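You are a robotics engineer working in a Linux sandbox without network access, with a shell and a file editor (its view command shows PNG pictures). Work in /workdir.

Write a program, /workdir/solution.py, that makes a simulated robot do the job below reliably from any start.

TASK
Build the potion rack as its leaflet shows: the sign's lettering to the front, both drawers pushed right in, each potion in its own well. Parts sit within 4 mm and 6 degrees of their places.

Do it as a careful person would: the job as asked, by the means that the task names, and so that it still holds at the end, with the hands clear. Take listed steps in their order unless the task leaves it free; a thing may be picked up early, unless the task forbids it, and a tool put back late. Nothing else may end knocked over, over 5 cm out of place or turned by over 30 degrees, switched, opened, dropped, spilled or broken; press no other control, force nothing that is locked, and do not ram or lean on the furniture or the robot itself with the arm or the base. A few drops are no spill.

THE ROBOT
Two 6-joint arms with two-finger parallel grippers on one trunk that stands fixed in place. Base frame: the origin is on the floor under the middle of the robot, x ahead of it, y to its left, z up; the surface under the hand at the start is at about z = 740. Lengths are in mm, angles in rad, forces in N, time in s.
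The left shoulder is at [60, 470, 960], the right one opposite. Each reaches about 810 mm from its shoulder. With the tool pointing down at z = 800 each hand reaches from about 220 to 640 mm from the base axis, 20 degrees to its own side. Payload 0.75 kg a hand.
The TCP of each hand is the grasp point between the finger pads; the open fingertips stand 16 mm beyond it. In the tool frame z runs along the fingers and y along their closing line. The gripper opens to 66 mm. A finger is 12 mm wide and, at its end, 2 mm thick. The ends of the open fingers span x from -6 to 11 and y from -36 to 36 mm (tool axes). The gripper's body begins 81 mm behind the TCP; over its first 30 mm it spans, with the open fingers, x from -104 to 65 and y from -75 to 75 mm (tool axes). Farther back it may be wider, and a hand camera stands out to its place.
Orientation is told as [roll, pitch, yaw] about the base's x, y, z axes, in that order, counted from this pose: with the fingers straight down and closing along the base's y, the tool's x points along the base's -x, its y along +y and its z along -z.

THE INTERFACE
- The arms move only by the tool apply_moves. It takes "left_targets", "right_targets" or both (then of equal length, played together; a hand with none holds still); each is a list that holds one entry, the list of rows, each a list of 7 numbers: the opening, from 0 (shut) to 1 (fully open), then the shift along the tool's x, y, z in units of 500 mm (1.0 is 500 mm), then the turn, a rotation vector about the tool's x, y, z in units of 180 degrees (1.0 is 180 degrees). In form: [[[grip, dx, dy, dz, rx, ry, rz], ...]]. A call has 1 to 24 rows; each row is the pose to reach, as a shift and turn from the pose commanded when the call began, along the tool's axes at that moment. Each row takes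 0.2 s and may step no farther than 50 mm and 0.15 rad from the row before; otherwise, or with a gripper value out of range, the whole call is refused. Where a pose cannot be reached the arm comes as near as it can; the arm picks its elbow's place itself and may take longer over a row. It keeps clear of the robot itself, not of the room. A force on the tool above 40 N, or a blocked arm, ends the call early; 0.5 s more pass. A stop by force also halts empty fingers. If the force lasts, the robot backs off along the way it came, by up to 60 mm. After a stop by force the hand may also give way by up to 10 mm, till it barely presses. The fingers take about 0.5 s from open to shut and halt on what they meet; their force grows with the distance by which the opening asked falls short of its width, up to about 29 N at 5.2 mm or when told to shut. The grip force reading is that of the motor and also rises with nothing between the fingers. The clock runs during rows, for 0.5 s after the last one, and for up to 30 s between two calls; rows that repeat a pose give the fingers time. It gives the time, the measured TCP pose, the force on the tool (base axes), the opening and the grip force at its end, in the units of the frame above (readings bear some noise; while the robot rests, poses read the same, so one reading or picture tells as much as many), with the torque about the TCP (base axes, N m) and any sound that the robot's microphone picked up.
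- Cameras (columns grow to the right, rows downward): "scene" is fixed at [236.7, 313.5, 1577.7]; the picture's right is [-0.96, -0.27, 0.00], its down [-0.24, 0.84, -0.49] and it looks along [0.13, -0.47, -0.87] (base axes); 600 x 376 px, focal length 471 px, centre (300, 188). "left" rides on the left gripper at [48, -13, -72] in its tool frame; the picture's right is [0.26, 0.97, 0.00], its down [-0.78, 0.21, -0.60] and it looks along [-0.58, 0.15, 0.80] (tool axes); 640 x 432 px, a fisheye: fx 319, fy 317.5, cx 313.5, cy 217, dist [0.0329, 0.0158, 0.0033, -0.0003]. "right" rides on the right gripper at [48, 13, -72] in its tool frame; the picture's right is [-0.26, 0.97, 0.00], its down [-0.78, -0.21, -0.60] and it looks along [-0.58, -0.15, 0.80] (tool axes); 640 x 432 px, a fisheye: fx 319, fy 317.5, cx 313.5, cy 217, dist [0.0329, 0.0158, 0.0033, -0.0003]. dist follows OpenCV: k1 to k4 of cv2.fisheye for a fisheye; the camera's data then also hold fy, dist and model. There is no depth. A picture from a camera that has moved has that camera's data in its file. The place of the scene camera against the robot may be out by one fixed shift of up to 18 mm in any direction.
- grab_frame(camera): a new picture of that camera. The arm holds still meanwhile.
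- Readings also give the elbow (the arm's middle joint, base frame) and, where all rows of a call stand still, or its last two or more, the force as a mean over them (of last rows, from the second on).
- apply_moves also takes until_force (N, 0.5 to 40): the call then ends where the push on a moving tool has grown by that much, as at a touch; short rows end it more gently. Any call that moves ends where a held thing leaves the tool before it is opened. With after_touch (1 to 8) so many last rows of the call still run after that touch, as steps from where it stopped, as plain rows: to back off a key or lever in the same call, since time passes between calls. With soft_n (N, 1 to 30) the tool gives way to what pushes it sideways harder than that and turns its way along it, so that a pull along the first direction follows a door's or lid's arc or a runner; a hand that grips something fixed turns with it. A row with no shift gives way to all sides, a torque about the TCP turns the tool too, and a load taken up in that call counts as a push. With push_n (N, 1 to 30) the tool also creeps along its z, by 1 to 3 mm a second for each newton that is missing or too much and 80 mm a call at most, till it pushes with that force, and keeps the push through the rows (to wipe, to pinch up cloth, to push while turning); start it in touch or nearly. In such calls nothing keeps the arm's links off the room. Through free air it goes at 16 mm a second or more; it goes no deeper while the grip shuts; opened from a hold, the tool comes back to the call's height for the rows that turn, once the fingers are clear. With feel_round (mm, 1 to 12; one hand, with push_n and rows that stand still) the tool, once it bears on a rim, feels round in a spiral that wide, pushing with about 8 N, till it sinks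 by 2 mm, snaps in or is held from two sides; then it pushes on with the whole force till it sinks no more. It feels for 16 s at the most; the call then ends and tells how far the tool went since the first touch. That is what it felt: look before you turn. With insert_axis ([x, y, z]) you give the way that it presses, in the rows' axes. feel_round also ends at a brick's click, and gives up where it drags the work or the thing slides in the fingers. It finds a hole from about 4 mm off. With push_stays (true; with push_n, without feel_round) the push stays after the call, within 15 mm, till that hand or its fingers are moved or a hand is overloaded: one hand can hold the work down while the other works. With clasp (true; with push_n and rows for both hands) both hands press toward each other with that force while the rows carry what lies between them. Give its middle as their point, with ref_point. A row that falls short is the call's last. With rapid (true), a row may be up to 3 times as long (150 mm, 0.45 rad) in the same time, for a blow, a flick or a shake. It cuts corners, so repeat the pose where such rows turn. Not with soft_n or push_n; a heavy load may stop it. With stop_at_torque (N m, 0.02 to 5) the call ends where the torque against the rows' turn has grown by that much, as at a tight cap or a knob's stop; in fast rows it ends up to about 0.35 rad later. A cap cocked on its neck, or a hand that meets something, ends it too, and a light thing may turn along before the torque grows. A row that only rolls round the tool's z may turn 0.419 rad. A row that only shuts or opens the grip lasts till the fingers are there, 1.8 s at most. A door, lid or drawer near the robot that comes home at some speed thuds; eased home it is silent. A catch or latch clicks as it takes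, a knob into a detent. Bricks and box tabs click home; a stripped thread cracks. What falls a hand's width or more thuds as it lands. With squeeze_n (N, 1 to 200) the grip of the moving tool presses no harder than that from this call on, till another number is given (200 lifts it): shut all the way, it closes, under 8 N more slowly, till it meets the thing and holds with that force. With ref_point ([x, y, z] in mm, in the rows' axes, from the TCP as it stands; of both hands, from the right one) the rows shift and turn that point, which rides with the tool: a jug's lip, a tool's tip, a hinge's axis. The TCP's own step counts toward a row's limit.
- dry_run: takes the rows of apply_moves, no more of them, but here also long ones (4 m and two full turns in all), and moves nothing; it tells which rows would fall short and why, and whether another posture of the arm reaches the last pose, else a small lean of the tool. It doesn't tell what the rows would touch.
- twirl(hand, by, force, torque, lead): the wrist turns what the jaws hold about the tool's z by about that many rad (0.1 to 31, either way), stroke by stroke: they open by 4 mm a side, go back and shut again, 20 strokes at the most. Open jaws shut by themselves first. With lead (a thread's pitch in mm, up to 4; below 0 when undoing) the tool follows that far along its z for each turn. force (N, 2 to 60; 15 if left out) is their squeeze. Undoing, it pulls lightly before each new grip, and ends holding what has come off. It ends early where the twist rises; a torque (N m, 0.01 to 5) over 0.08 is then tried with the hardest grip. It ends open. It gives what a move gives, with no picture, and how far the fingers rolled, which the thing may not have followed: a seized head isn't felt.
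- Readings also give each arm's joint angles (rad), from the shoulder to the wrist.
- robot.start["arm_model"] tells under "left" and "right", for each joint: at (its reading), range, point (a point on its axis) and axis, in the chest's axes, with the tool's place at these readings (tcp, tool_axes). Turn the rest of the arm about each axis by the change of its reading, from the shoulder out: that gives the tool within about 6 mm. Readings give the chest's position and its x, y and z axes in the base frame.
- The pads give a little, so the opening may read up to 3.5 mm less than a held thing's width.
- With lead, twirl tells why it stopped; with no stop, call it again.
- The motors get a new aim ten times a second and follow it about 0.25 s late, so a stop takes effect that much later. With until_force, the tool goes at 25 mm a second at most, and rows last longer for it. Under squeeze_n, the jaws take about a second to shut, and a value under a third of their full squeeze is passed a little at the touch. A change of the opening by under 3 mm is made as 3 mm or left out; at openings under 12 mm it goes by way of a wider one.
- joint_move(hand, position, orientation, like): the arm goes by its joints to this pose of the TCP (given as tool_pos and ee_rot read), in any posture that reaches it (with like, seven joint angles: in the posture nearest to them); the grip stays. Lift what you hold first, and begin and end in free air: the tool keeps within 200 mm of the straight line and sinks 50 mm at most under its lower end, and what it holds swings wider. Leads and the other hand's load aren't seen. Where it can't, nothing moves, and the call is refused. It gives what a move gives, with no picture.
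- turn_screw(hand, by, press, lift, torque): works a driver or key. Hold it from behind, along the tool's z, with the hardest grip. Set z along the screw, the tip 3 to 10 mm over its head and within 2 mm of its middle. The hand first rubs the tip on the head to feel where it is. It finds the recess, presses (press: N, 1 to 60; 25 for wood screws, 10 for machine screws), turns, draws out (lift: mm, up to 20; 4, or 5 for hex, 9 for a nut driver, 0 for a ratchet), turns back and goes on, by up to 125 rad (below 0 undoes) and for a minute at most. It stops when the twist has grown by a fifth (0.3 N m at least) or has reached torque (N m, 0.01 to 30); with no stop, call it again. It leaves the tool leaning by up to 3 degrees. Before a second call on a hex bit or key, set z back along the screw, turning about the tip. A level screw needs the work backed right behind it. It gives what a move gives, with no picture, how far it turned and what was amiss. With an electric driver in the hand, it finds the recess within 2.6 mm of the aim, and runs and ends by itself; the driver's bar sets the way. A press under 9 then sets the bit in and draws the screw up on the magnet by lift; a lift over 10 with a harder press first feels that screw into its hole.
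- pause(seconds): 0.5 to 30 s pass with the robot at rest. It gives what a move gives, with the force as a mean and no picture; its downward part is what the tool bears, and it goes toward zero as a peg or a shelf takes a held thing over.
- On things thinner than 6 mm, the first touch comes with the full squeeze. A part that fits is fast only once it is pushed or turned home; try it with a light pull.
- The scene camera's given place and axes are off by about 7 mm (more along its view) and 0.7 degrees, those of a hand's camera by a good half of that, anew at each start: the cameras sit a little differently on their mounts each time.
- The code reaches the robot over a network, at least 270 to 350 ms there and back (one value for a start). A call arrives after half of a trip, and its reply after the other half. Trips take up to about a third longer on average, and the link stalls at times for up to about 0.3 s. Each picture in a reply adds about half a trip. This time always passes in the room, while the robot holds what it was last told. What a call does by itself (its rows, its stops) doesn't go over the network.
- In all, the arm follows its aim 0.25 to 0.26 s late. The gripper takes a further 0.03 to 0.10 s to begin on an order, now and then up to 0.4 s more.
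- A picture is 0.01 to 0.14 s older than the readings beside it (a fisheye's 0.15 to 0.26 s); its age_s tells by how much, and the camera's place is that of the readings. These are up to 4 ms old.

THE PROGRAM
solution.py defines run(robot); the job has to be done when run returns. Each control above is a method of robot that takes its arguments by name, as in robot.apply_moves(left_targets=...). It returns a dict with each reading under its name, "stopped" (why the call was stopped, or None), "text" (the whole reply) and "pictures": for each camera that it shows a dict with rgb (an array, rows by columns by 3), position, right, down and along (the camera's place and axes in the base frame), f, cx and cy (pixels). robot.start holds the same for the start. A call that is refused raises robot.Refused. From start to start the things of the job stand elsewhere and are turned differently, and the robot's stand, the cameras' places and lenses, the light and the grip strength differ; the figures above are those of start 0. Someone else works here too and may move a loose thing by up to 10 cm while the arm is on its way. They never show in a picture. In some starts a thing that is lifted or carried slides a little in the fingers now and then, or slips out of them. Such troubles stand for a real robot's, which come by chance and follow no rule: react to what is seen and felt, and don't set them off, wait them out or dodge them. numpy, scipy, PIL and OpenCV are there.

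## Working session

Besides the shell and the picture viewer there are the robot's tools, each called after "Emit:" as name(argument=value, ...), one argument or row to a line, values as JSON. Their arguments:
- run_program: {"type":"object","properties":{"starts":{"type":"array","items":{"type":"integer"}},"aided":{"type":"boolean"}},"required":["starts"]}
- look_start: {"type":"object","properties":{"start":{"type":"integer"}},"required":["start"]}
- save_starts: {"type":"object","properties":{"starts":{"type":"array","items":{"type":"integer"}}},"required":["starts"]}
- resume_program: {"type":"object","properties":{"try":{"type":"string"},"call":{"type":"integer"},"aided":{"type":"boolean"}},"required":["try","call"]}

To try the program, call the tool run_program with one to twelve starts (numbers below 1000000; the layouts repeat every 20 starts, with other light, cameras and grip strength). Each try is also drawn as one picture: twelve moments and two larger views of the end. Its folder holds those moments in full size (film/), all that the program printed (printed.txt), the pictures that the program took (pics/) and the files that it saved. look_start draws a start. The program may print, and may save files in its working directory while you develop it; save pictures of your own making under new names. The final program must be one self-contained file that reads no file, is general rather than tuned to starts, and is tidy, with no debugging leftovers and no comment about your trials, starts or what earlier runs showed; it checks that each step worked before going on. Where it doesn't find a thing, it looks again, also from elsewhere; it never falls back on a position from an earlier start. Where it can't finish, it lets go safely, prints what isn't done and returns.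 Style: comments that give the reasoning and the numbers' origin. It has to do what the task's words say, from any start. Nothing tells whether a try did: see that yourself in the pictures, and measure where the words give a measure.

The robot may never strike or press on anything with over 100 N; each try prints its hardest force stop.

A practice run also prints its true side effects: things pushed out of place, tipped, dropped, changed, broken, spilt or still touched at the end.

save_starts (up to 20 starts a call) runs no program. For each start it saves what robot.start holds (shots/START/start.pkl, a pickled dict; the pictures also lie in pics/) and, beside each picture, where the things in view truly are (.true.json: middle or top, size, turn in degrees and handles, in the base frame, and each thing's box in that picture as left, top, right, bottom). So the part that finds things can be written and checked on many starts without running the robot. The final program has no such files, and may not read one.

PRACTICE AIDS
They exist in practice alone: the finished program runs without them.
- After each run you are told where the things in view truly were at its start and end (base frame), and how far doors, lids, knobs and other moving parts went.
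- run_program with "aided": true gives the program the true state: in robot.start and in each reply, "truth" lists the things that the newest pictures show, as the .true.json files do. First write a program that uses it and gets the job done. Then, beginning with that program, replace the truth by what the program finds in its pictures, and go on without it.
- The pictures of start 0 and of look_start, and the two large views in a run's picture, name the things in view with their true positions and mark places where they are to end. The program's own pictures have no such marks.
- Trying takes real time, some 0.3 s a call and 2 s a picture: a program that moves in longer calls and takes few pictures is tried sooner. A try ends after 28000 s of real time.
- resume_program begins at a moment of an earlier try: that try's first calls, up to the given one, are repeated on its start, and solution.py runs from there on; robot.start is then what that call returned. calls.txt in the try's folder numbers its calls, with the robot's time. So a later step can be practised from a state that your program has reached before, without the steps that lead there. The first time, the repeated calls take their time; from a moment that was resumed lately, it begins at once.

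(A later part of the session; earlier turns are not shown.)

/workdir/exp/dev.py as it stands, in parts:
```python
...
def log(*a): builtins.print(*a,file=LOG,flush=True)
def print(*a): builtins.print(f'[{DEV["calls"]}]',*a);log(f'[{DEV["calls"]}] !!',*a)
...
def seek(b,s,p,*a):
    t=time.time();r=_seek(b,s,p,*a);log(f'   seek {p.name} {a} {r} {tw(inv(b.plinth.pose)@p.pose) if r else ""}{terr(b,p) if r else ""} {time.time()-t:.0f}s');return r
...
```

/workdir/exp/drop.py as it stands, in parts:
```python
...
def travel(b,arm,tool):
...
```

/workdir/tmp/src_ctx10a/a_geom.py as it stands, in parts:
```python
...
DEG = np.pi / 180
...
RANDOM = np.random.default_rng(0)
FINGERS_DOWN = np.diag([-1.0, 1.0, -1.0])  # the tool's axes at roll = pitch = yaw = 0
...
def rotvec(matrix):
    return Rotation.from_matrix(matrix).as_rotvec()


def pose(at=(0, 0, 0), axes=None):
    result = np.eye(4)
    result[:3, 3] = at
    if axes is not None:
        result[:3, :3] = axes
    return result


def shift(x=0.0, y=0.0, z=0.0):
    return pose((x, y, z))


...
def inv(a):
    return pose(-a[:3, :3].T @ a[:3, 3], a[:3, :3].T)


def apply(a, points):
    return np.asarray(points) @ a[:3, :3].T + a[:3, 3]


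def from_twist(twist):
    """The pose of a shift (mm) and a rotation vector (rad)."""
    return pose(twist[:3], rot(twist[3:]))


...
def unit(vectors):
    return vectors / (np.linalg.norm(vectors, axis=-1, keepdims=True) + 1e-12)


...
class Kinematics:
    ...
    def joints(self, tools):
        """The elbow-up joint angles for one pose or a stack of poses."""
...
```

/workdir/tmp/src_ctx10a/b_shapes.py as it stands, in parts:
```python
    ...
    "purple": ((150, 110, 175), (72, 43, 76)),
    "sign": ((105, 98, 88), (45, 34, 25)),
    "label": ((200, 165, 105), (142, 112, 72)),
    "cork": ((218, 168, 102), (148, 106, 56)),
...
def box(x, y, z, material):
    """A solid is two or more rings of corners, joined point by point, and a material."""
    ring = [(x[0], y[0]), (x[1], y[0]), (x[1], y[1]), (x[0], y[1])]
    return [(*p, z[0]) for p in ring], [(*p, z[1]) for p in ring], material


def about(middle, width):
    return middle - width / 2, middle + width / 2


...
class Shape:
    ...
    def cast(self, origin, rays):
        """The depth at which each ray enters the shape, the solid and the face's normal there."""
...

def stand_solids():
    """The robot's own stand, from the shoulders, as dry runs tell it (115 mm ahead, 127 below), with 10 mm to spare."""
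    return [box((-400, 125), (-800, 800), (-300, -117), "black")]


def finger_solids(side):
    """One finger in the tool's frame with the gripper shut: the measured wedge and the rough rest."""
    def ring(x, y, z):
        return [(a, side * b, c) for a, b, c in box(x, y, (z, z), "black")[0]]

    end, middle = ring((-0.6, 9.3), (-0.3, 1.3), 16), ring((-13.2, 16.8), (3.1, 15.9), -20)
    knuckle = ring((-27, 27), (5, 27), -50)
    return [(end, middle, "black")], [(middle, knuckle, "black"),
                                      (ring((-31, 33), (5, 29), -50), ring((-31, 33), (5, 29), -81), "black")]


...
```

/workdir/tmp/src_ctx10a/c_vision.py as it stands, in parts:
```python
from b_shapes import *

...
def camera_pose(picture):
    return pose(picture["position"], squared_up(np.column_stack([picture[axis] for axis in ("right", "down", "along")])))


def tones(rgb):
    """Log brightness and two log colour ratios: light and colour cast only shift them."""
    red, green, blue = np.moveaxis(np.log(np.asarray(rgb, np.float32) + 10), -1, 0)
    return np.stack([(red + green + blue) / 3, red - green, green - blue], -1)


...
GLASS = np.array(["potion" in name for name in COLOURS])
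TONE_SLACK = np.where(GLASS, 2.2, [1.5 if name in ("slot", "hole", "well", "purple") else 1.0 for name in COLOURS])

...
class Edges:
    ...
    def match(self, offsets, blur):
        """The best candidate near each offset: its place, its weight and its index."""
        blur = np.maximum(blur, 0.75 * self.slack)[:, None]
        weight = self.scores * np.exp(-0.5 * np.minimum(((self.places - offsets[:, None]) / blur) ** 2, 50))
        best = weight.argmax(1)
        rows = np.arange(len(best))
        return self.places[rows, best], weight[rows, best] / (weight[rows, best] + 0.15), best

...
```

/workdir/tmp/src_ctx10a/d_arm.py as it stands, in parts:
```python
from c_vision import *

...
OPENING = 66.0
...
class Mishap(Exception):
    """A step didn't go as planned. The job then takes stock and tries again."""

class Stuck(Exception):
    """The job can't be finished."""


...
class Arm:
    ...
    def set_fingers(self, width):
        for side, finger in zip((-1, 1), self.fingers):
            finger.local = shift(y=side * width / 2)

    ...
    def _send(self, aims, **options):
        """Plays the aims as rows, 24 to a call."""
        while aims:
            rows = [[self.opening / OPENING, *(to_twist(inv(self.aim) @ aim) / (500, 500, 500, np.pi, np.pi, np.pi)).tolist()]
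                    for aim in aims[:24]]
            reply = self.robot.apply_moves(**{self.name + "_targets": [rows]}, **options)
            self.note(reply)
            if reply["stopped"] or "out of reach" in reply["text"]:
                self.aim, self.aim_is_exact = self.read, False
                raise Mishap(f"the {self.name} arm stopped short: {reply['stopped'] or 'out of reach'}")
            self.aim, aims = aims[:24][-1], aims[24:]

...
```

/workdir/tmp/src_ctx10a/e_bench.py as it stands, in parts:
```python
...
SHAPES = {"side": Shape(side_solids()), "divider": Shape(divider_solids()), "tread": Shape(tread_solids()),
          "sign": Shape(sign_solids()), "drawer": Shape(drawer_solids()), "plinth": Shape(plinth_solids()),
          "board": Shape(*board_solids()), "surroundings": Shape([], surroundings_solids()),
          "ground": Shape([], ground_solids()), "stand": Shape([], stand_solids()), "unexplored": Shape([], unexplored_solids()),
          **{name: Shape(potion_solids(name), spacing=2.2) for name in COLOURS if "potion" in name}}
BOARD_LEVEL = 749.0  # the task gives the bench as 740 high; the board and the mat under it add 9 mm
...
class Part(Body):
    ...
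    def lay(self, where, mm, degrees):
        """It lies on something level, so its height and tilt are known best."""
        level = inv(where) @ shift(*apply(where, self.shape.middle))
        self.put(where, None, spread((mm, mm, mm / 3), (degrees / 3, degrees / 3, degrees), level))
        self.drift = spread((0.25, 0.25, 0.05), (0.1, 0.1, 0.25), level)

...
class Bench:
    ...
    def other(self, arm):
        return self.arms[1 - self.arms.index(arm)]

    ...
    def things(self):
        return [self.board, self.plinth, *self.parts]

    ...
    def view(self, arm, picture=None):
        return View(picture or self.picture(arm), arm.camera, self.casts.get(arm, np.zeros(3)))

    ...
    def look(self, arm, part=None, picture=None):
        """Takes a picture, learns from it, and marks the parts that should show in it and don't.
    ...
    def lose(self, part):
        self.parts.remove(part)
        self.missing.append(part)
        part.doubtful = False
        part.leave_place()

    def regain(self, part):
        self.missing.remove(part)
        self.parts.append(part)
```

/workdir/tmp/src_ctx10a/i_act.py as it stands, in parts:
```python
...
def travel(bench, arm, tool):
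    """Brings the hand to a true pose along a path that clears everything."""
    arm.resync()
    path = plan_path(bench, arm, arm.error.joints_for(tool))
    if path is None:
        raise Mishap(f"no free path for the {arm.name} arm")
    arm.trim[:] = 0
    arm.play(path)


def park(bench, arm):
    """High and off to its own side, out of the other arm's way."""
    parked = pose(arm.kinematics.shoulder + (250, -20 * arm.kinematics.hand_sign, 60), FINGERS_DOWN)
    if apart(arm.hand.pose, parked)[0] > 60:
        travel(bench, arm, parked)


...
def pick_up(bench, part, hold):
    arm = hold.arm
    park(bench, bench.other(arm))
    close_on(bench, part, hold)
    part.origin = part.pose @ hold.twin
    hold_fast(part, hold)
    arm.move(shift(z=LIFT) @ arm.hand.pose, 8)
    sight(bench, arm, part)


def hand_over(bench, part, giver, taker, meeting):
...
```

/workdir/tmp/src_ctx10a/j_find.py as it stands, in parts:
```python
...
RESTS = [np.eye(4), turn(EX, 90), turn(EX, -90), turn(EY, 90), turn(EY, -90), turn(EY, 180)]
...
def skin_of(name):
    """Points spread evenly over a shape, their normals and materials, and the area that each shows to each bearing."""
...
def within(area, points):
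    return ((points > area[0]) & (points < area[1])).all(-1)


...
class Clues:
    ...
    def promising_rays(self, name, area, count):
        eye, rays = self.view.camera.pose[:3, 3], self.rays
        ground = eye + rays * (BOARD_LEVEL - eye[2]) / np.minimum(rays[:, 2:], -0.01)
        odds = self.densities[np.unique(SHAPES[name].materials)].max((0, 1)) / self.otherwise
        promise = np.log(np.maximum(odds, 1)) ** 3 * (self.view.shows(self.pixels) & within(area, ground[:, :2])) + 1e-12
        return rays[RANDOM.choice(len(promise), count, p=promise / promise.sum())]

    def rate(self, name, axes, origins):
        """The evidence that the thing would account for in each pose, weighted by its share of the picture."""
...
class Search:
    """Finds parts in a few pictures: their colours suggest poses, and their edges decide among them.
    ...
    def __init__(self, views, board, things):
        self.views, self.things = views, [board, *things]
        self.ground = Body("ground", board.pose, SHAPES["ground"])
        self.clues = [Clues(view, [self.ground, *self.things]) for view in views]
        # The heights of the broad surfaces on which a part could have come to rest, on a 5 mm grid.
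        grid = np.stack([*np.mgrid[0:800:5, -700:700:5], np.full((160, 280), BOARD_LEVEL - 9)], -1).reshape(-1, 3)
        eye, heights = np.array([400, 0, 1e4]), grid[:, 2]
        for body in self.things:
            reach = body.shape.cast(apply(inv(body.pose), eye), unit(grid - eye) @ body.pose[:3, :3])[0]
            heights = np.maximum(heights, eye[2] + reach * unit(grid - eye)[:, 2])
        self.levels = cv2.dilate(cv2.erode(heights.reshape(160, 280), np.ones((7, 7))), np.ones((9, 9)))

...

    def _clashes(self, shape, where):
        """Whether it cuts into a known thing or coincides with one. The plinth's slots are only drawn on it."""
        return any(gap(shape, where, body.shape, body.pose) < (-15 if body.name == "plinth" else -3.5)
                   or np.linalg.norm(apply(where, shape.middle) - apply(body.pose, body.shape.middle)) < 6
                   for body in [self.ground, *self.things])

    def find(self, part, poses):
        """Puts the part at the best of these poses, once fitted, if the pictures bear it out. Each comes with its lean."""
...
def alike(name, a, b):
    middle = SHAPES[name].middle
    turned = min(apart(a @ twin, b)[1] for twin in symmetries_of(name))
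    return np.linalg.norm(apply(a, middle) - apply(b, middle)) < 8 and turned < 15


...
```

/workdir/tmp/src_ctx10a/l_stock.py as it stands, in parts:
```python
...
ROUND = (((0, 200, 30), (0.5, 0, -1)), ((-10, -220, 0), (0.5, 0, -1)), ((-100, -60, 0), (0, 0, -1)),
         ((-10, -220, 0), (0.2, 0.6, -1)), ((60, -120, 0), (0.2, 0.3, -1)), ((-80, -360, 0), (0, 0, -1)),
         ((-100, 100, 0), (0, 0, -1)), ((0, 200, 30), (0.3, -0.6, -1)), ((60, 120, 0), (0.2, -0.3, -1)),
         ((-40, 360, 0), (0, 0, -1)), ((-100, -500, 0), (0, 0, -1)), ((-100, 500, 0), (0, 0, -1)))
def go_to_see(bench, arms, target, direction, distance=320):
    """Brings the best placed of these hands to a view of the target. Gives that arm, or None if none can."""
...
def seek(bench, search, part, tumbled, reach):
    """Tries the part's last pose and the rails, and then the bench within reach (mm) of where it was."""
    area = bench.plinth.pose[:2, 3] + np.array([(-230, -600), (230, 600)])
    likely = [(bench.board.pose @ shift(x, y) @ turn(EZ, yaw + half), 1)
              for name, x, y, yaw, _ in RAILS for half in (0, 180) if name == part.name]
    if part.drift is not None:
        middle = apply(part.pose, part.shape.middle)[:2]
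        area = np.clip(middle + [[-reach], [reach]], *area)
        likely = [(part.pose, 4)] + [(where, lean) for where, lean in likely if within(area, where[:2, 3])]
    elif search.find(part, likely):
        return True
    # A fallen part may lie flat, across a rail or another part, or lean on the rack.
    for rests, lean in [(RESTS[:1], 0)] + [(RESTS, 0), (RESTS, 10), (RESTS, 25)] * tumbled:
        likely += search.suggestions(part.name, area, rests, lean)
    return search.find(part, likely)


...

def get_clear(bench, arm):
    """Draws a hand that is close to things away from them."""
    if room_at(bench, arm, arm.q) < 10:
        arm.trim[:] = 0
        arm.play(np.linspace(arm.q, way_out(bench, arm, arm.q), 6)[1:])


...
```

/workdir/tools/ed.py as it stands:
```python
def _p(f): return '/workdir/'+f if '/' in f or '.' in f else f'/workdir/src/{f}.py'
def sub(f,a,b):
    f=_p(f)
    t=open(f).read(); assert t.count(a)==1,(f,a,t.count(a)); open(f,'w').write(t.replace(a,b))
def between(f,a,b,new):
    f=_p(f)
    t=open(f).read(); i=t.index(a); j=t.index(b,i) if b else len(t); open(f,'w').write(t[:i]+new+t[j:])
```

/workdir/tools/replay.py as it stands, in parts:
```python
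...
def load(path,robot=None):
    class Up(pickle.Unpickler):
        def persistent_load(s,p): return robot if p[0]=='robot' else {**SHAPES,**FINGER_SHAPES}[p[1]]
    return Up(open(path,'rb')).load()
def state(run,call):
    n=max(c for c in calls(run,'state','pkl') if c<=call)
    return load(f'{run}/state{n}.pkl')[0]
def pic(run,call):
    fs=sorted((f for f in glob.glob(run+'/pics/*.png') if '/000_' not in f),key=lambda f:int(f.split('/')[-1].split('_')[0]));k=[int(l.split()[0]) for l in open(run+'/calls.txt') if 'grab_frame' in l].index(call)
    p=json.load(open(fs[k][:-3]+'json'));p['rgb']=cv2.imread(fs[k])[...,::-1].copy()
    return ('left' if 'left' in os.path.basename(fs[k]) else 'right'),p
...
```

View /workdir/tmp/m.jpg

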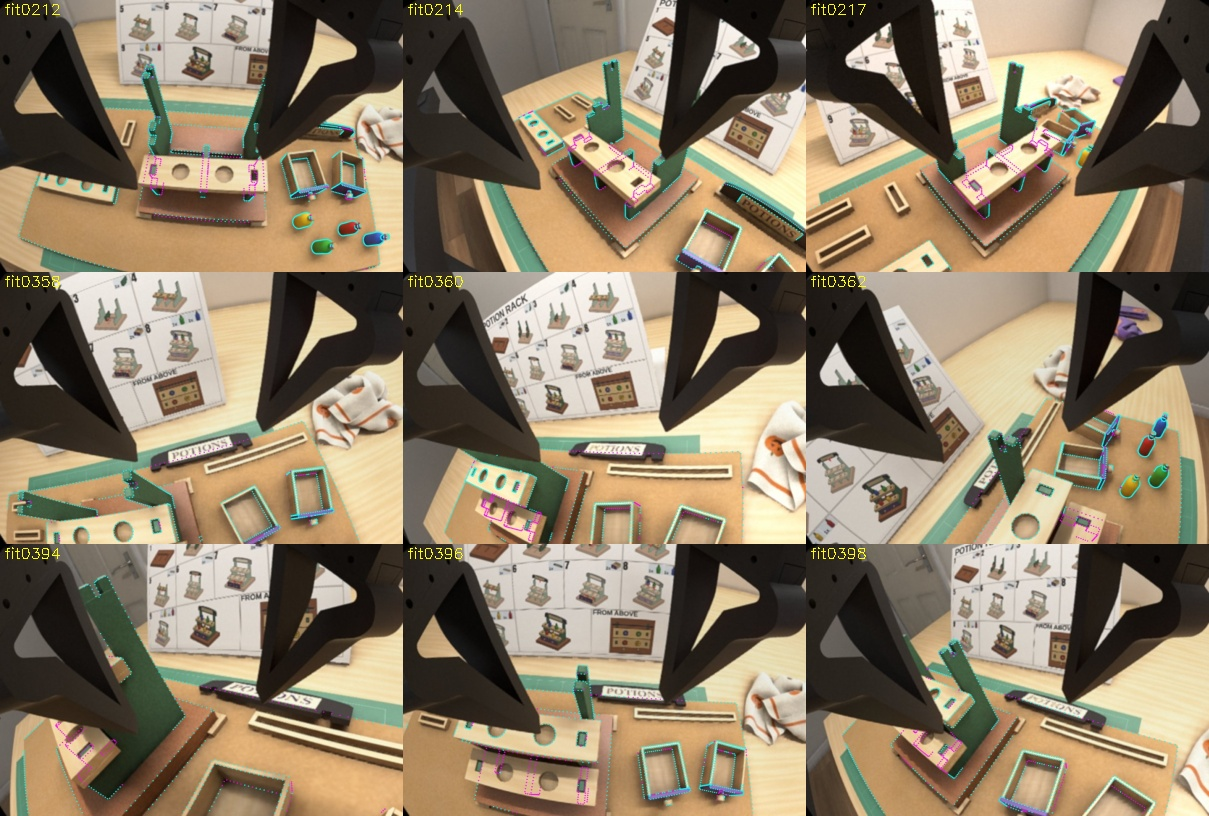

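```bash
cd /workdir && cat > tmp/t.py <<'E'
from replay import *
from PIL import Image
for run,call,reg in (('runs/035_start8',358,None),('runs/035_start8',394,None),('runs/035_start15',305,None)):
    b=state(run,call);n,p=pic(run,call);arm=b.arms[n=='right'];cast=b.casts[arm]
    im=p['rgb'][::-1,::-1]
    print(run,call,n,cast.round(2))
    cv2.imwrite(f'tmp/s{call}.png',cv2.resize(np.ascontiguousarray(im[...,::-1]),None,fx=1,fy=1))
    pts={358:[(300,278),(270,289),(340,270),(250,298),(380,268),(320,293)],394:[(380,232),(480,250),(440,268),(535,275),(330,228)],305:[(315,245),(345,285),(288,222),(300,256)]}[call]
    for x,y in pts:
        c=im[y-1:y+2,x-1:x+2].reshape(-1,3).mean(0);t=tones(c)-cast
        g=t[0]-(t[1]-t[2])/3;print('  ',(x,y),c.round(),(np.exp([g+t[1],g,g-t[2]])-10).round())
E
./py tmp/t.py; ./py - <<'E'
import cv2,numpy as np
a=cv2.imread('tmp/s358.png')[240:330,220:420];b=cv2.imread('tmp/s394.png')[205:295,350:550];c=cv2.imread('tmp/s305.png')[210:300,220:420]
cv2.imwrite('tmp/m.png',cv2.resize(np.hstack([a,b,c]),None,fx=2,fy=2,interpolation=cv2.INTER_CUBIC))
E
```

```text
runs/035_start8 358 right [-0.2 -0.  -0.1]
   (300, 278) [232. 228. 211.] [289. 275. 228.]
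   (270, 289) [243. 244. 221.] [303. 294. 238.]
   (340, 270) [227. 222. 208.] [283. 267. 225.]
   (250, 298) [73. 67. 69.] [93. 82. 75.]
   (380, 268) [77. 73. 73.] [98. 89. 79.]
   (320, 293) [76. 68. 64.] [97. 83. 69.]
runs/035_start8 394 right [-0.1 -0.  -0.1]
   (380, 232) [246. 246. 223.] [280. 271. 222.]
   (480, 250) [238. 231. 212.] [271. 255. 211.]
   (440, 268) [66. 49. 34.] [77. 55. 34.]
   (535, 275) [59. 50. 47.] [68. 56. 47.]
   (330, 228) [68. 62. 61.] [78. 69. 61.]
runs/035_start15 305 left [-0.1 -0.  -0.1]
   (315, 245) [213. 189. 153.] [244. 214. 160.]
   (345, 285) [228. 209. 169.] [262. 236. 177.]
   (288, 222) [69. 61. 61.] [80. 70. 64.]
   (300, 256) [61. 45. 31.] [71. 51. 33.]
```

View /workdir/tmp/m.png

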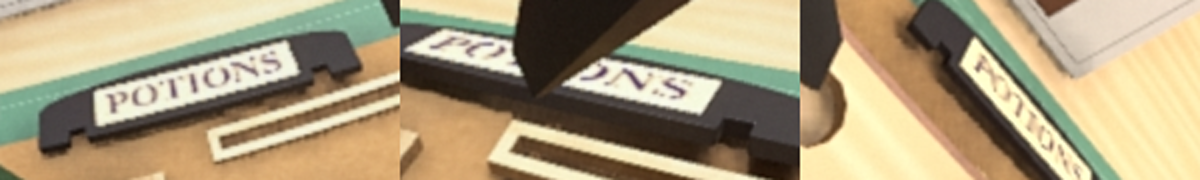

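```bash
cd /workdir && awk '/DROP drawer/{f=1} f' runs/035_start18/log.txt | grep -v "lean\|sweep\|checkpoint\|   look" | sed -n '1,22p' | cut -c1-150; echo; awk '/DROP blue/{f=1} f' runs/035_start18/log.txt | grep -v "lean\|sweep\|checkpoint\|   look" | sed -n '1,42p' | cut -c1-150;  awk '/DROP yellow/{f=1} f' runs/035_start15/log.txt | grep -v "lean\|sweep\|checkpoint" | sed -n '1,5p' | cut -c1-150; grep -n SOUND runs/035_start15/log.txt | tail -4
```

```text
[344] !! DROP drawer row 7 of 31 at [ -17.4 -149.3  117.9   -1.     8.3   10.7]
   SOUND 345 heard: thud
[345] !! dropped
[346] !! the drawer has slipped out
[346] find_missing ['drawer']
   seek drawer (True, 170) True [ -16.8 -149.2    0.6   -0.     0.1   11. ] err[ 0.3 -1.2  0.6] 15s
   seek drawer (True, 35) True [ -16.6 -149.     0.4    0.     0.1   10.9] err[ 0.4 -1.   0.4] 14s
[352] awkward_pickup tread
[352] pick_up tread R 7.5 p[ 0 40 0] z[ 2  1 -10] cam[ -0 -10 -1] str396
[362] lay_aside tread
   STOPPED 364 stopped in row 12 (right hand): the force on the tool changed by as much as was asked; the commanded pose now lies on the row's line, a
[366] find_missing ['tread']
   seek tread (True, 170) True [-107.7   -2.5   16.4   -0.1  176.9   -0.2] err[-1.3  0.5 -1.6] 6s
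   seek tread (True, 35) True [-107.1   -2.1   17.  -179.6   -0.   -10.7] err[-0.2  0.9 -1. ] 18s
[377] awkward_pickup tread
[377] pick_up drawer R 0.8 p[-19  0 21] z[ 0 -0 -10] cam[10 1 0] str421
[390] lay_aside drawer
[390] put_down [377.6   3.2 749.    0.    0.   -3. ]
[399] awkward_pickup tread
[399] pick_up drawer L 0.0 p[ 6 0 21] z[ 0  0 -10] cam[-10  1 -0] str571
[404] !! the drawer isn't where it was
[404] find_missing ['drawer']

[632] !! DROP blue potion row 5 of 38 at [ -84.4 -294.6   89.4   -8.5   -4.8  152. ]
   SOUND 633 heard: thud
[633] !! dropped
[634] !! the blue potion has slipped out
[634] find_missing ['blue potion']
   seek blue potion (True, 170) True [ -63.9 -307.    12.7    2.7   91.4   -7.5] err[-0.1 -0.8  1.1] 6s
   seek blue potion (True, 35) True [ -63.4 -306.7   11.6    4.    90.9   -6.2] err[ 0.5 -0.5  0.2] 19s
[643] awkward_pickup blue potion
[643] pick_up blue potion R 2.5 p[-7 0 6] z[ 2 5 -9] cam[-10  2 -1] str344
[656] seat blue potion R 5.0 p[-7 0 6] z[10 -1 1] cam[ 1 -0 -10] str441 pivot[7.8 7.8 0. ] entry[-1.6 -1.6  7.  -4.9  4.9  0. ]
    seating blue potion -> True [-2.1 -0.2 -3.9  0.6  0.2  0.1]
[675] !! the blue potion isn't where it was
[676] find_missing ['blue potion']
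   seek blue potion (True, 170) True [11.5 27.6 22.  -2.6 -0.3 81.8] err[-0.2  0.3  2. ] 5s
   seek blue potion (True, 35) True [ 11.4  27.8  20.8  -0.1  -1.6 -15.9] err[-0.3 -0.1  0.8] 17s
[687] pick_up blue potion R 17.9 p[ 0 0 44] z[ 5 -0 -9] cam[-9 1 -5] str491
[699] seat blue potion R 2.1 p[ 0 0 44] z[ 5 1 -9] cam[-8 -2 -5] str493 pivot[7.8 7.8 0. ] entry[-1.6 -1.6  7.  -4.9  4.9  0. ]
    seating blue potion -> True [ -8.5  -9.1 -33.5  -2.3   2.4  -0.5]
[716] !! the blue potion isn't where it was
[716] find_missing ['blue potion']
   seek blue potion (True, 170) False  6s
   seek blue potion (True, 170) False  15s
   seek blue potion (True, 1000) False  13s
   seek blue potion (True, 1000) False  26s
   seek blue potion (True, 1000) True [  -1.8   15.8   20.    -0.2    0.  -149.2] err[-0.8 -0.2  0. ] 25s
   seek blue potion (True, 35) True [   0.5   16.1   20.3    2.8   -0.  -146.5] err[ 0.7 -0.2  0.3] 21s
[736] awkward_pickup blue potion
[736] pick_up green potion R 0.3 p[ 0 0 21] z[-1 5 -9] cam[ 2 -9 -5] str330
[746] seat green potion R 0.2 p[ 0 0 21] z[ 5 -0 -9] cam[-9 0 -5] str465 pivot[7.8 7.8 0. ] entry[-1.6 -1.6  7.  -4.9  4.9  0. ]
[747] !! DROP green potion row 6 of 32 at [-104.7 -193.5   70.     0.9    9.1   96.1]
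[748] !! dropped
[749] !! the green potion has slipped out
[749] find_missing ['green potion']
   seek green potion (True, 170) True [-114.  -203.6   12.5   98.8   48.8 -104.7] err[-1.3 -1.6  1.8] 6s
   seek green potion (True, 35) True [-113.4 -203.3   11.1   99.4   50.9 -105. ] err[-0.7 -1.4 -0. ] 20s
[758] pick_up green potion R 6.6 p[ 0 0 44] z[ 1 -1 -10] cam[-7 -7 -0] str286
[767] seat green potion R 2.4 p[ 0 0 44] z[10 -3 0] cam[-0 0 10] str437 pivot[7.8 7.8 0. ] entry[-1.6 -1.6  7.  -4.9  4.9  0. ]
    seating green potion -> True [ 0.1  0.5 -6.2  0.1  0.1 -0.1]
[785] !! the green potion isn't where it was
[786] find_missing ['green potion']
   seek green potion (True, 170) False  7s
   seek green potion (True, 170) False  9s
[682] !! DROP yellow potion row 14 of 39 at [-168.1  -62.3   96.9  -53.   -24.8   63.8]
   SOUND 683 heard: thud
[683] !! dropped
[684] !! the yellow potion has slipped out
[684] find_missing ['yellow potion']
224:   SOUND 296 heard: thud
246:   SOUND 320 heard: thud
507:   SOUND 616 heard: thud
556:   SOUND 683 heard: thud
```

```bash
cd /workdir && cp -r src tmp/src_ctx10b && ./py - <<'E'
from ed import *
sub('b_shapes','''    "sign": ((105, 98, 88), (45, 34, 25)),
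    "label": ((200, 165, 105), (142, 112, 72)),''','''    "sign": ((96, 87, 78), (45, 34, 25)),
    "label": ((265, 245, 200), (142, 112, 72)),''')
sub('c_vision','''("slot", "hole", "well", "purple")''','''("slot", "hole", "well", "purple", "label")''')
between('b_shapes','def stand_solids():','def finger_solids','''def stand_solids():
    """The robot's own stand and the arms' bases, from between the shoulders.

    Dry runs put the stand's edge 115 mm ahead and 127 below; 10 mm are added to spare.
    """
    return [box((-400, 125), (-800, 800), (-300, -117), "black"),
            *(box((-100, 100), about(y, 200), (-117, 60), "black") for y in (-470, 470))]


''')
sub('d_arm','''class Stuck(Exception):''','''class NoWay(Mishap):
    """An arm can't get where it was sent, but it has met nothing."""


class Stuck(Exception):''')
sub('d_arm','''                raise Mishap(f"the {self.name} arm stopped short: {reply['stopped'] or 'out of reach'}")''',
'''                if reply["stopped"]:
                    raise Mishap(f"the {self.name} arm has {reply['stopped']}")
                raise NoWay(f"the {self.name} arm doesn't reach")''')
sub('i_act','''raise Mishap(f"no free path for''','''raise NoWay(f"no free path for''')
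sub('l_stock','''    park(bench, bench.other(arm))
    arm.opening = 0 if arm.held else OPENING
    travel(bench, arm, tool)
    return arm
''','''    try:
        park(bench, bench.other(arm))
        arm.opening = 0 if arm.held else OPENING
        travel(bench, arm, tool)
    except NoWay:
        return None
    return arm
''')
between('l_stock','    # A fallen part may lie flat','def get_clear','''    likely += search.suggestions(part.name, area, RESTS[:1], 0, False)
    # A fallen part may lie flat, across a rail or another part, on the rack's pegs, or lean on the rack.
    for lean, perched in ((0, False), (10, False), (6, True), (25, True)) * tumbled:
        likely += search.suggestions(part.name, area, RESTS, lean, perched)
    return search.find(part, likely)


def search_in(bench, views):
    return Search(views, bench.board, [bench.stand, *(body for body in bench.things[1:] if body.parent is None)])


def borne_out(bench, part, views):
    """From afar a part can look much the same upside down. So it is sought once more, in close views from two sides."""
    middle = apply(part.pose, part.shape.middle)
    for side in 1, -1:
        arm = go_to_see(bench, bench.arms, middle, (0.5, 0.9 * side, -1), 210)
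        views = views + ([bench.look(arm)] if arm else [])
    return seek(bench, search_in(bench, views[-4:]), part, True, 35)


def find_missing(bench, views=()):
    """Looks from ever more places until all parts are known: round where a part was, then all over the bench."""
    views, first_time = list(views), not bench.parts
    sights = [(apply(part.pose, part.shape.middle), direction) for part in bench.missing[:1] if not first_time
              for direction in ((0.3, 0, -1), (0.4, 0.6, -1), (0.4, -0.6, -1))]
    sights += [(apply(bench.plinth.pose, target), direction) for target, direction in ROUND]
    for count, (target, direction) in enumerate(sights, 1):
        arm = go_to_see(bench, bench.arms, target, direction)
        views = views[-4:] + ([bench.look(arm)] if arm else [])
        if arm and count >= 2:
            search = search_in(bench, views)
            for part in list(bench.missing):
                last = part.local
                found = seek(bench, search, part, not first_time or count > 4, 170 if count <= 3 else 1000)
                if found and (first_time or borne_out(bench, part, views)):
                    bench.regain(part)
                else:
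                    part.local = last
            if not bench.missing:
                return
    bench.vain_searches += 1
    names = " and the ".join(part.name for part in bench.missing)
    raise (Mishap if bench.vain_searches < 3 else Stuck)(f"can't find the {names}")


''')
between('j_find','        # The heights of the broad surfaces','    def _clashes','''        # The heights of all that a part could have come to rest on, on a 5 mm grid, and those of the broad surfaces alone.
        grid = np.stack([*np.mgrid[0:800:5, -700:700:5], np.full((160, 280), BOARD_LEVEL - 9)], -1).reshape(-1, 3)
        eye, heights = np.array([400, 0, 1e4]), grid[:, 2]
        for body in self.things:
            reach = body.shape.cast(apply(inv(body.pose), eye), unit(grid - eye) @ body.pose[:3, :3])[0]
            heights = np.maximum(heights, eye[2] + reach * unit(grid - eye)[:, 2])
        self.tops = cv2.dilate(heights.reshape(160, 280), np.ones((3, 3)))
        self.levels = cv2.dilate(cv2.erode(heights.reshape(160, 280), np.ones((7, 7))), np.ones((9, 9)))

    def _poses(self, name, rests, guesses, perched):
        """A perched part rests on the highest thing under any of it, others on the broad surface under their middle."""
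        def cells(points):
            return tuple(np.moveaxis(np.clip((points + (0, 700)) / 5 + 0.5, 0, (159, 279)).astype(int), -1, 0))

        shape = SHAPES[name]
        axes = Rotation.from_euler("zxy", guesses[:, 3:6]).as_matrix() @ rests[guesses[:, 0].astype(int)]
        if perched:
            skin = (skin_of(name)[0][:100] - shape.middle) @ axes.transpose(0, 2, 1)
            heights = (self.tops[cells(guesses[:, None, 1:3] + skin[..., :2])] - skin[..., 2]).max(1) + guesses[:, 6]
        else:
            lowest = (axes[:, 2] @ (shape.corners - shape.middle).T).min(1)
            heights = self.levels[cells(guesses[:, 1:3])] - lowest + np.abs(guesses[:, 6])
        return axes, np.column_stack([guesses[:, 1:3], heights]) - axes @ shape.middle

    def _first_guesses(self, name, area, rests, lean, perched, clues, count=1000):
        """Each one puts some point of the thing on some promising pixel."""
        rays, eye = clues.promising_rays(name, area, count), clues.view.camera.pose[:3, 3]
        guesses = np.column_stack([RANDOM.integers(len(rests), size=count), np.zeros((count, 2)),
                                   RANDOM.uniform(-np.pi, np.pi, count), RANDOM.normal(0, (DEG, DEG, 0.6), (count, 3)) * lean])
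        points = RANDOM.choice(skin_of(name)[0], count)[..., None]
        for _ in range(3):
            axes, origins = self._poses(name, rests, guesses, perched)
            at = origins + (axes @ points)[..., 0]
            guesses[:, 1:3] += (eye + rays * (at[:, 2:] - eye[2]) / np.minimum(rays[:, 2:], -0.2) - at)[:, :2]
        return guesses

    def _rate(self, name, area, rests, guesses, perched):
        axes, origins = self._poses(name, rests, guesses, perched)
        return np.where(within(area, guesses[:, 1:3]), sum(clues.rate(name, axes, origins) for clues in self.clues), -np.inf)

    def suggestions(self, name, area, rests, lean, perched):
        """Breeds poses that cover the pixels which speak for the thing. Gives the best few that differ."""
        shape, rests = SHAPES[name], np.array(rests)[:, :3, :3]
        guesses = np.vstack([self._first_guesses(name, area, rests, lean, perched, clues) for clues in self.clues for _ in rests])
        for scale in 1, 0.7, 0.5, 0.3, 0.2, 0.1, 0:
            values = np.concatenate([self._rate(name, area, rests, guesses[k:k + 500], perched) for k in range(0, len(guesses), 500)])
            order = np.argsort(-values)
            niches = np.round(guesses[order, :4] / (1, 15 + shape.radius / 2, 15 + shape.radius / 2, 0.8))
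            best = order[np.sort(np.unique(niches, axis=0, return_index=True)[1])[:int(15 + 45 * scale)]]
            strides = 0, shape.radius / 6, shape.radius / 6, 0.25, lean * DEG / 2, lean * DEG / 2, lean / 3
            steps = RANDOM.normal(0, strides, (25, len(best), 7)) * scale
            guesses = (guesses[best] + steps * (np.arange(25) > 0)[:, None, None]).reshape(-1, 7)
        kept = []
        for axes, origin, value in zip(*self._poses(name, rests, guesses[:len(best)], perched), values[best]):
            where = pose(origin, axes)
            if value > 0 and not any(alike(name, where, other) for other in kept) and not self._clashes(shape, where):
                kept.append(where)
        return [(where, min(lean / 2, 6)) for where in kept[:8]]

''')
E
cat > tmp/reseek.py <<'E'
"""Replays the first searches after each drop with the current code: ./py tmp/reseek.py run [run..]"""
from replay import *
import time
def events(run):
    L=open(run+'/log.txt').read().split('\n')
    for i,l in enumerate(L):
        m=re.match(r'\[(\d+)\] !! the (.*) has slipped out',l)
        if m:
            looks=[];old=None
            for x in L[i+1:]:
                if re.match(r'\[\d+\] (pick_up|!!|awk|settle|push)',x): break
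                if k:=re.match(r'   look(\d+)',x): looks.append(int(k.group(1)))
                if k:=re.match(r'   seek %s \(True, 35\) True \[(.*?)\] err\[(.*?)\]'%m.group(2),x):
                    if np.abs(np.fromstring(k.group(2),sep=' ')).max()<6: old=np.fromstring(k.group(1),sep=' ')
            yield int(m.group(1)),m.group(2),looks,old
def setup(run,call,looks):
    b=state(run,call);b.vain_searches=0
    st=pickle.load(open('shots/%d/start.pkl'%(int(run.split('start')[1])%20),'rb'));nom={}
    for a in b.arms:
        ax=Rotation.from_euler("xyz",st[a.name+"_ee_rot"]).as_matrix()@FINGERS_DOWN
        nom[a]=inv(pose(st[a.name+'_tool_pos'],ax))@camera_pose(st['pictures'][a.name])
        if part:=a.held:
            a.held=None;part.lay(shift(z=BOARD_LEVEL-apply(part.pose,part.shape.corners)[:,2].min())@part.pose,5,5);p=part;b.lose(p)
            for o in b.parts:
                if o.parent is None and not o.place: o.lay(o.pose,2,2)
    for a in b.arms: a.hand.local=pose(a.kinematics.shoulder+(250,0,60),FINGERS_DOWN)
    def gen():
        for c in looks:
            n,P=pic(run,c);a=b.arms[n=='right'];a.q=a.kinematics.joints(camera_pose(P)@inv(nom[a]));a.set_fingers(66)
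            v=b.look(a,picture=P);a.hand.local=pose(a.kinematics.shoulder+(250,0,60),FINGERS_DOWN);yield v
    return b,p,gen()
if __name__=='__main__':
  for run in sys.argv[1:]:
    run,*only=run.split(':');run='runs/'+run
    for call,name,looks,old in events(run):
        if only and str(call) not in only: continue
        b,p,gen=setup(run,call,looks[:3]);views=[];t=time.time();r=False
        for v in gen:
            views.append(v)
            if len(views)>=2 and (r:=seek(b,search_in(b,views),p,True,170)): break
        now=inv(b.plinth.pose)@p.pose
        if old is not None:
            O=from_twist(np.r_[old[:3],old[3:]*DEG]);ok=r and (alike(name,now,O) or 'potion' in name and np.linalg.norm(apply(now,(0,0,40))-apply(O,(0,0,40)))<8)
        print(run[5:],call,name,len(views),'found' if r else 'NOT FOUND','(no ref)' if old is None else 'same' if ok else 'DIFFERS',np.r_[apply(now,p.shape.middle),rotvec(now[:3,:3])/DEG].round() if r and (old is None or not ok) else '','%.0fs'%(time.time()-t),flush=True)
E
(./py tmp/reseek.py 035_start8 035_start15 034_start3 034_start6 032_start15 > tmp/o1.txt 2>&1 &); timeout 570 ./py tmp/reseek.py 035_start18 035_start19 034_start9 034_start12 032_start18 > tmp/o2.txt 2>&1; cat tmp/o1.txt tmp/o2.txt
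```

```text
035_start8 210 tread 3 NOT FOUND (no ref)  21s
035_start8 297 tread 2 found same  8s
035_start8 356 sign 2 found (no ref) [ 121. -133.   18.  -95.  -15.  149.] 7s
035_start15 181 tread 2 found same  9s
035_start15 240 tread 2 found same  9s
035_start15 297 sign 2 found (no ref) [ 124.  -88.    5.   87.    2. -157.] 9s
035_start15 321 drawer 2 found same  10s
035_start15 433 green potion 2 found same  8s
035_start15 617 red potion 2 found same  8s
035_start15 684 yellow potion 3 NOT FOUND (no ref)  17s
034_start3 20 side 3 found same  22s
034_start3 96 side 2 found DIFFERS [  73.  424.    1.   26. -116. -108.] 8s
034_start3 168 divider 2 found same  7s
034_start6 23 side 2 found same  9s
034_start6 114 side 2 found same  9s
034_start6 219 divider 2 found same  7s
032_start15 256 sign 2 found DIFFERS [103. -40.   9.  -2. 102.   0.] 9s
032_start15 273 drawer 2 found same  10s
032_start15 378 green potion 2 found same  8s
032_start15 430 blue potion 2 found same  8s
032_start15 485 red potion 2 found same  8s
032_start15 543 yellow potion 2 found same  8s
035_start18 208 tread 2 found same  9s
035_start18 231 tread 2 found same  10s
035_start18 293 sign 2 found same  10s
035_start18 346 drawer 2 found same  10s
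035_start18 634 blue potion 2 found same  7s
035_start18 749 green potion 2 found same  7s
035_start18 824 yellow potion 2 found same  7s
035_start18 880 red potion 3 NOT FOUND (no ref)  18s
035_start19 194 tread 2 found same  10s
035_start19 251 tread 2 found same  9s
035_start19 329 sign 2 found same  10s
035_start19 375 drawer 2 found same  9s
035_start19 501 blue potion 2 found same  6s
035_start19 559 green potion 2 found same  7s
035_start19 639 red potion 2 found same  7s
035_start19 718 yellow potion 2 found same  7s
034_start9 25 side 2 found same  8s
034_start9 168 divider 2 found same  8s
034_start12 22 side 2 found same  8s
034_start12 111 side 2 found same  8s
034_start12 196 divider 2 found same  8s
032_start18 301 sign 2 found DIFFERS [117. -84.   8.   2. 108.  -3.] 10s
032_start18 319 drawer 2 found same  10s
032_start18 429 blue potion 2 found same  8s
032_start18 480 green potion 2 found same  7s
032_start18 531 red potion 2 found same  7s
032_start18 628 yellow potion 2 found same  7s
```

```bash
cd /workdir && wc -l src/*.py && ls runs | tail -20
```

```text
   141 src/a_geom.py
   250 src/b_shapes.py
   384 src/c_vision.py
   202 src/d_arm.py
   178 src/e_bench.py
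   219 src/f_plan.py
   226 src/g_route.py
   114 src/h_places.py
   161 src/i_act.py
   218 src/j_find.py
   159 src/k_seat.py
   176 src/l_stock.py
   186 src/m_job.py
  2614 total
032_start15
032_start18
032_start19
032_start4
033_start300
033_start301
033_start302
033_start303
033_start304
033_start305
033_start306
033_start319
034_start12
034_start3
034_start6
034_start9
035_start15
035_start18
035_start19
035_start8
```

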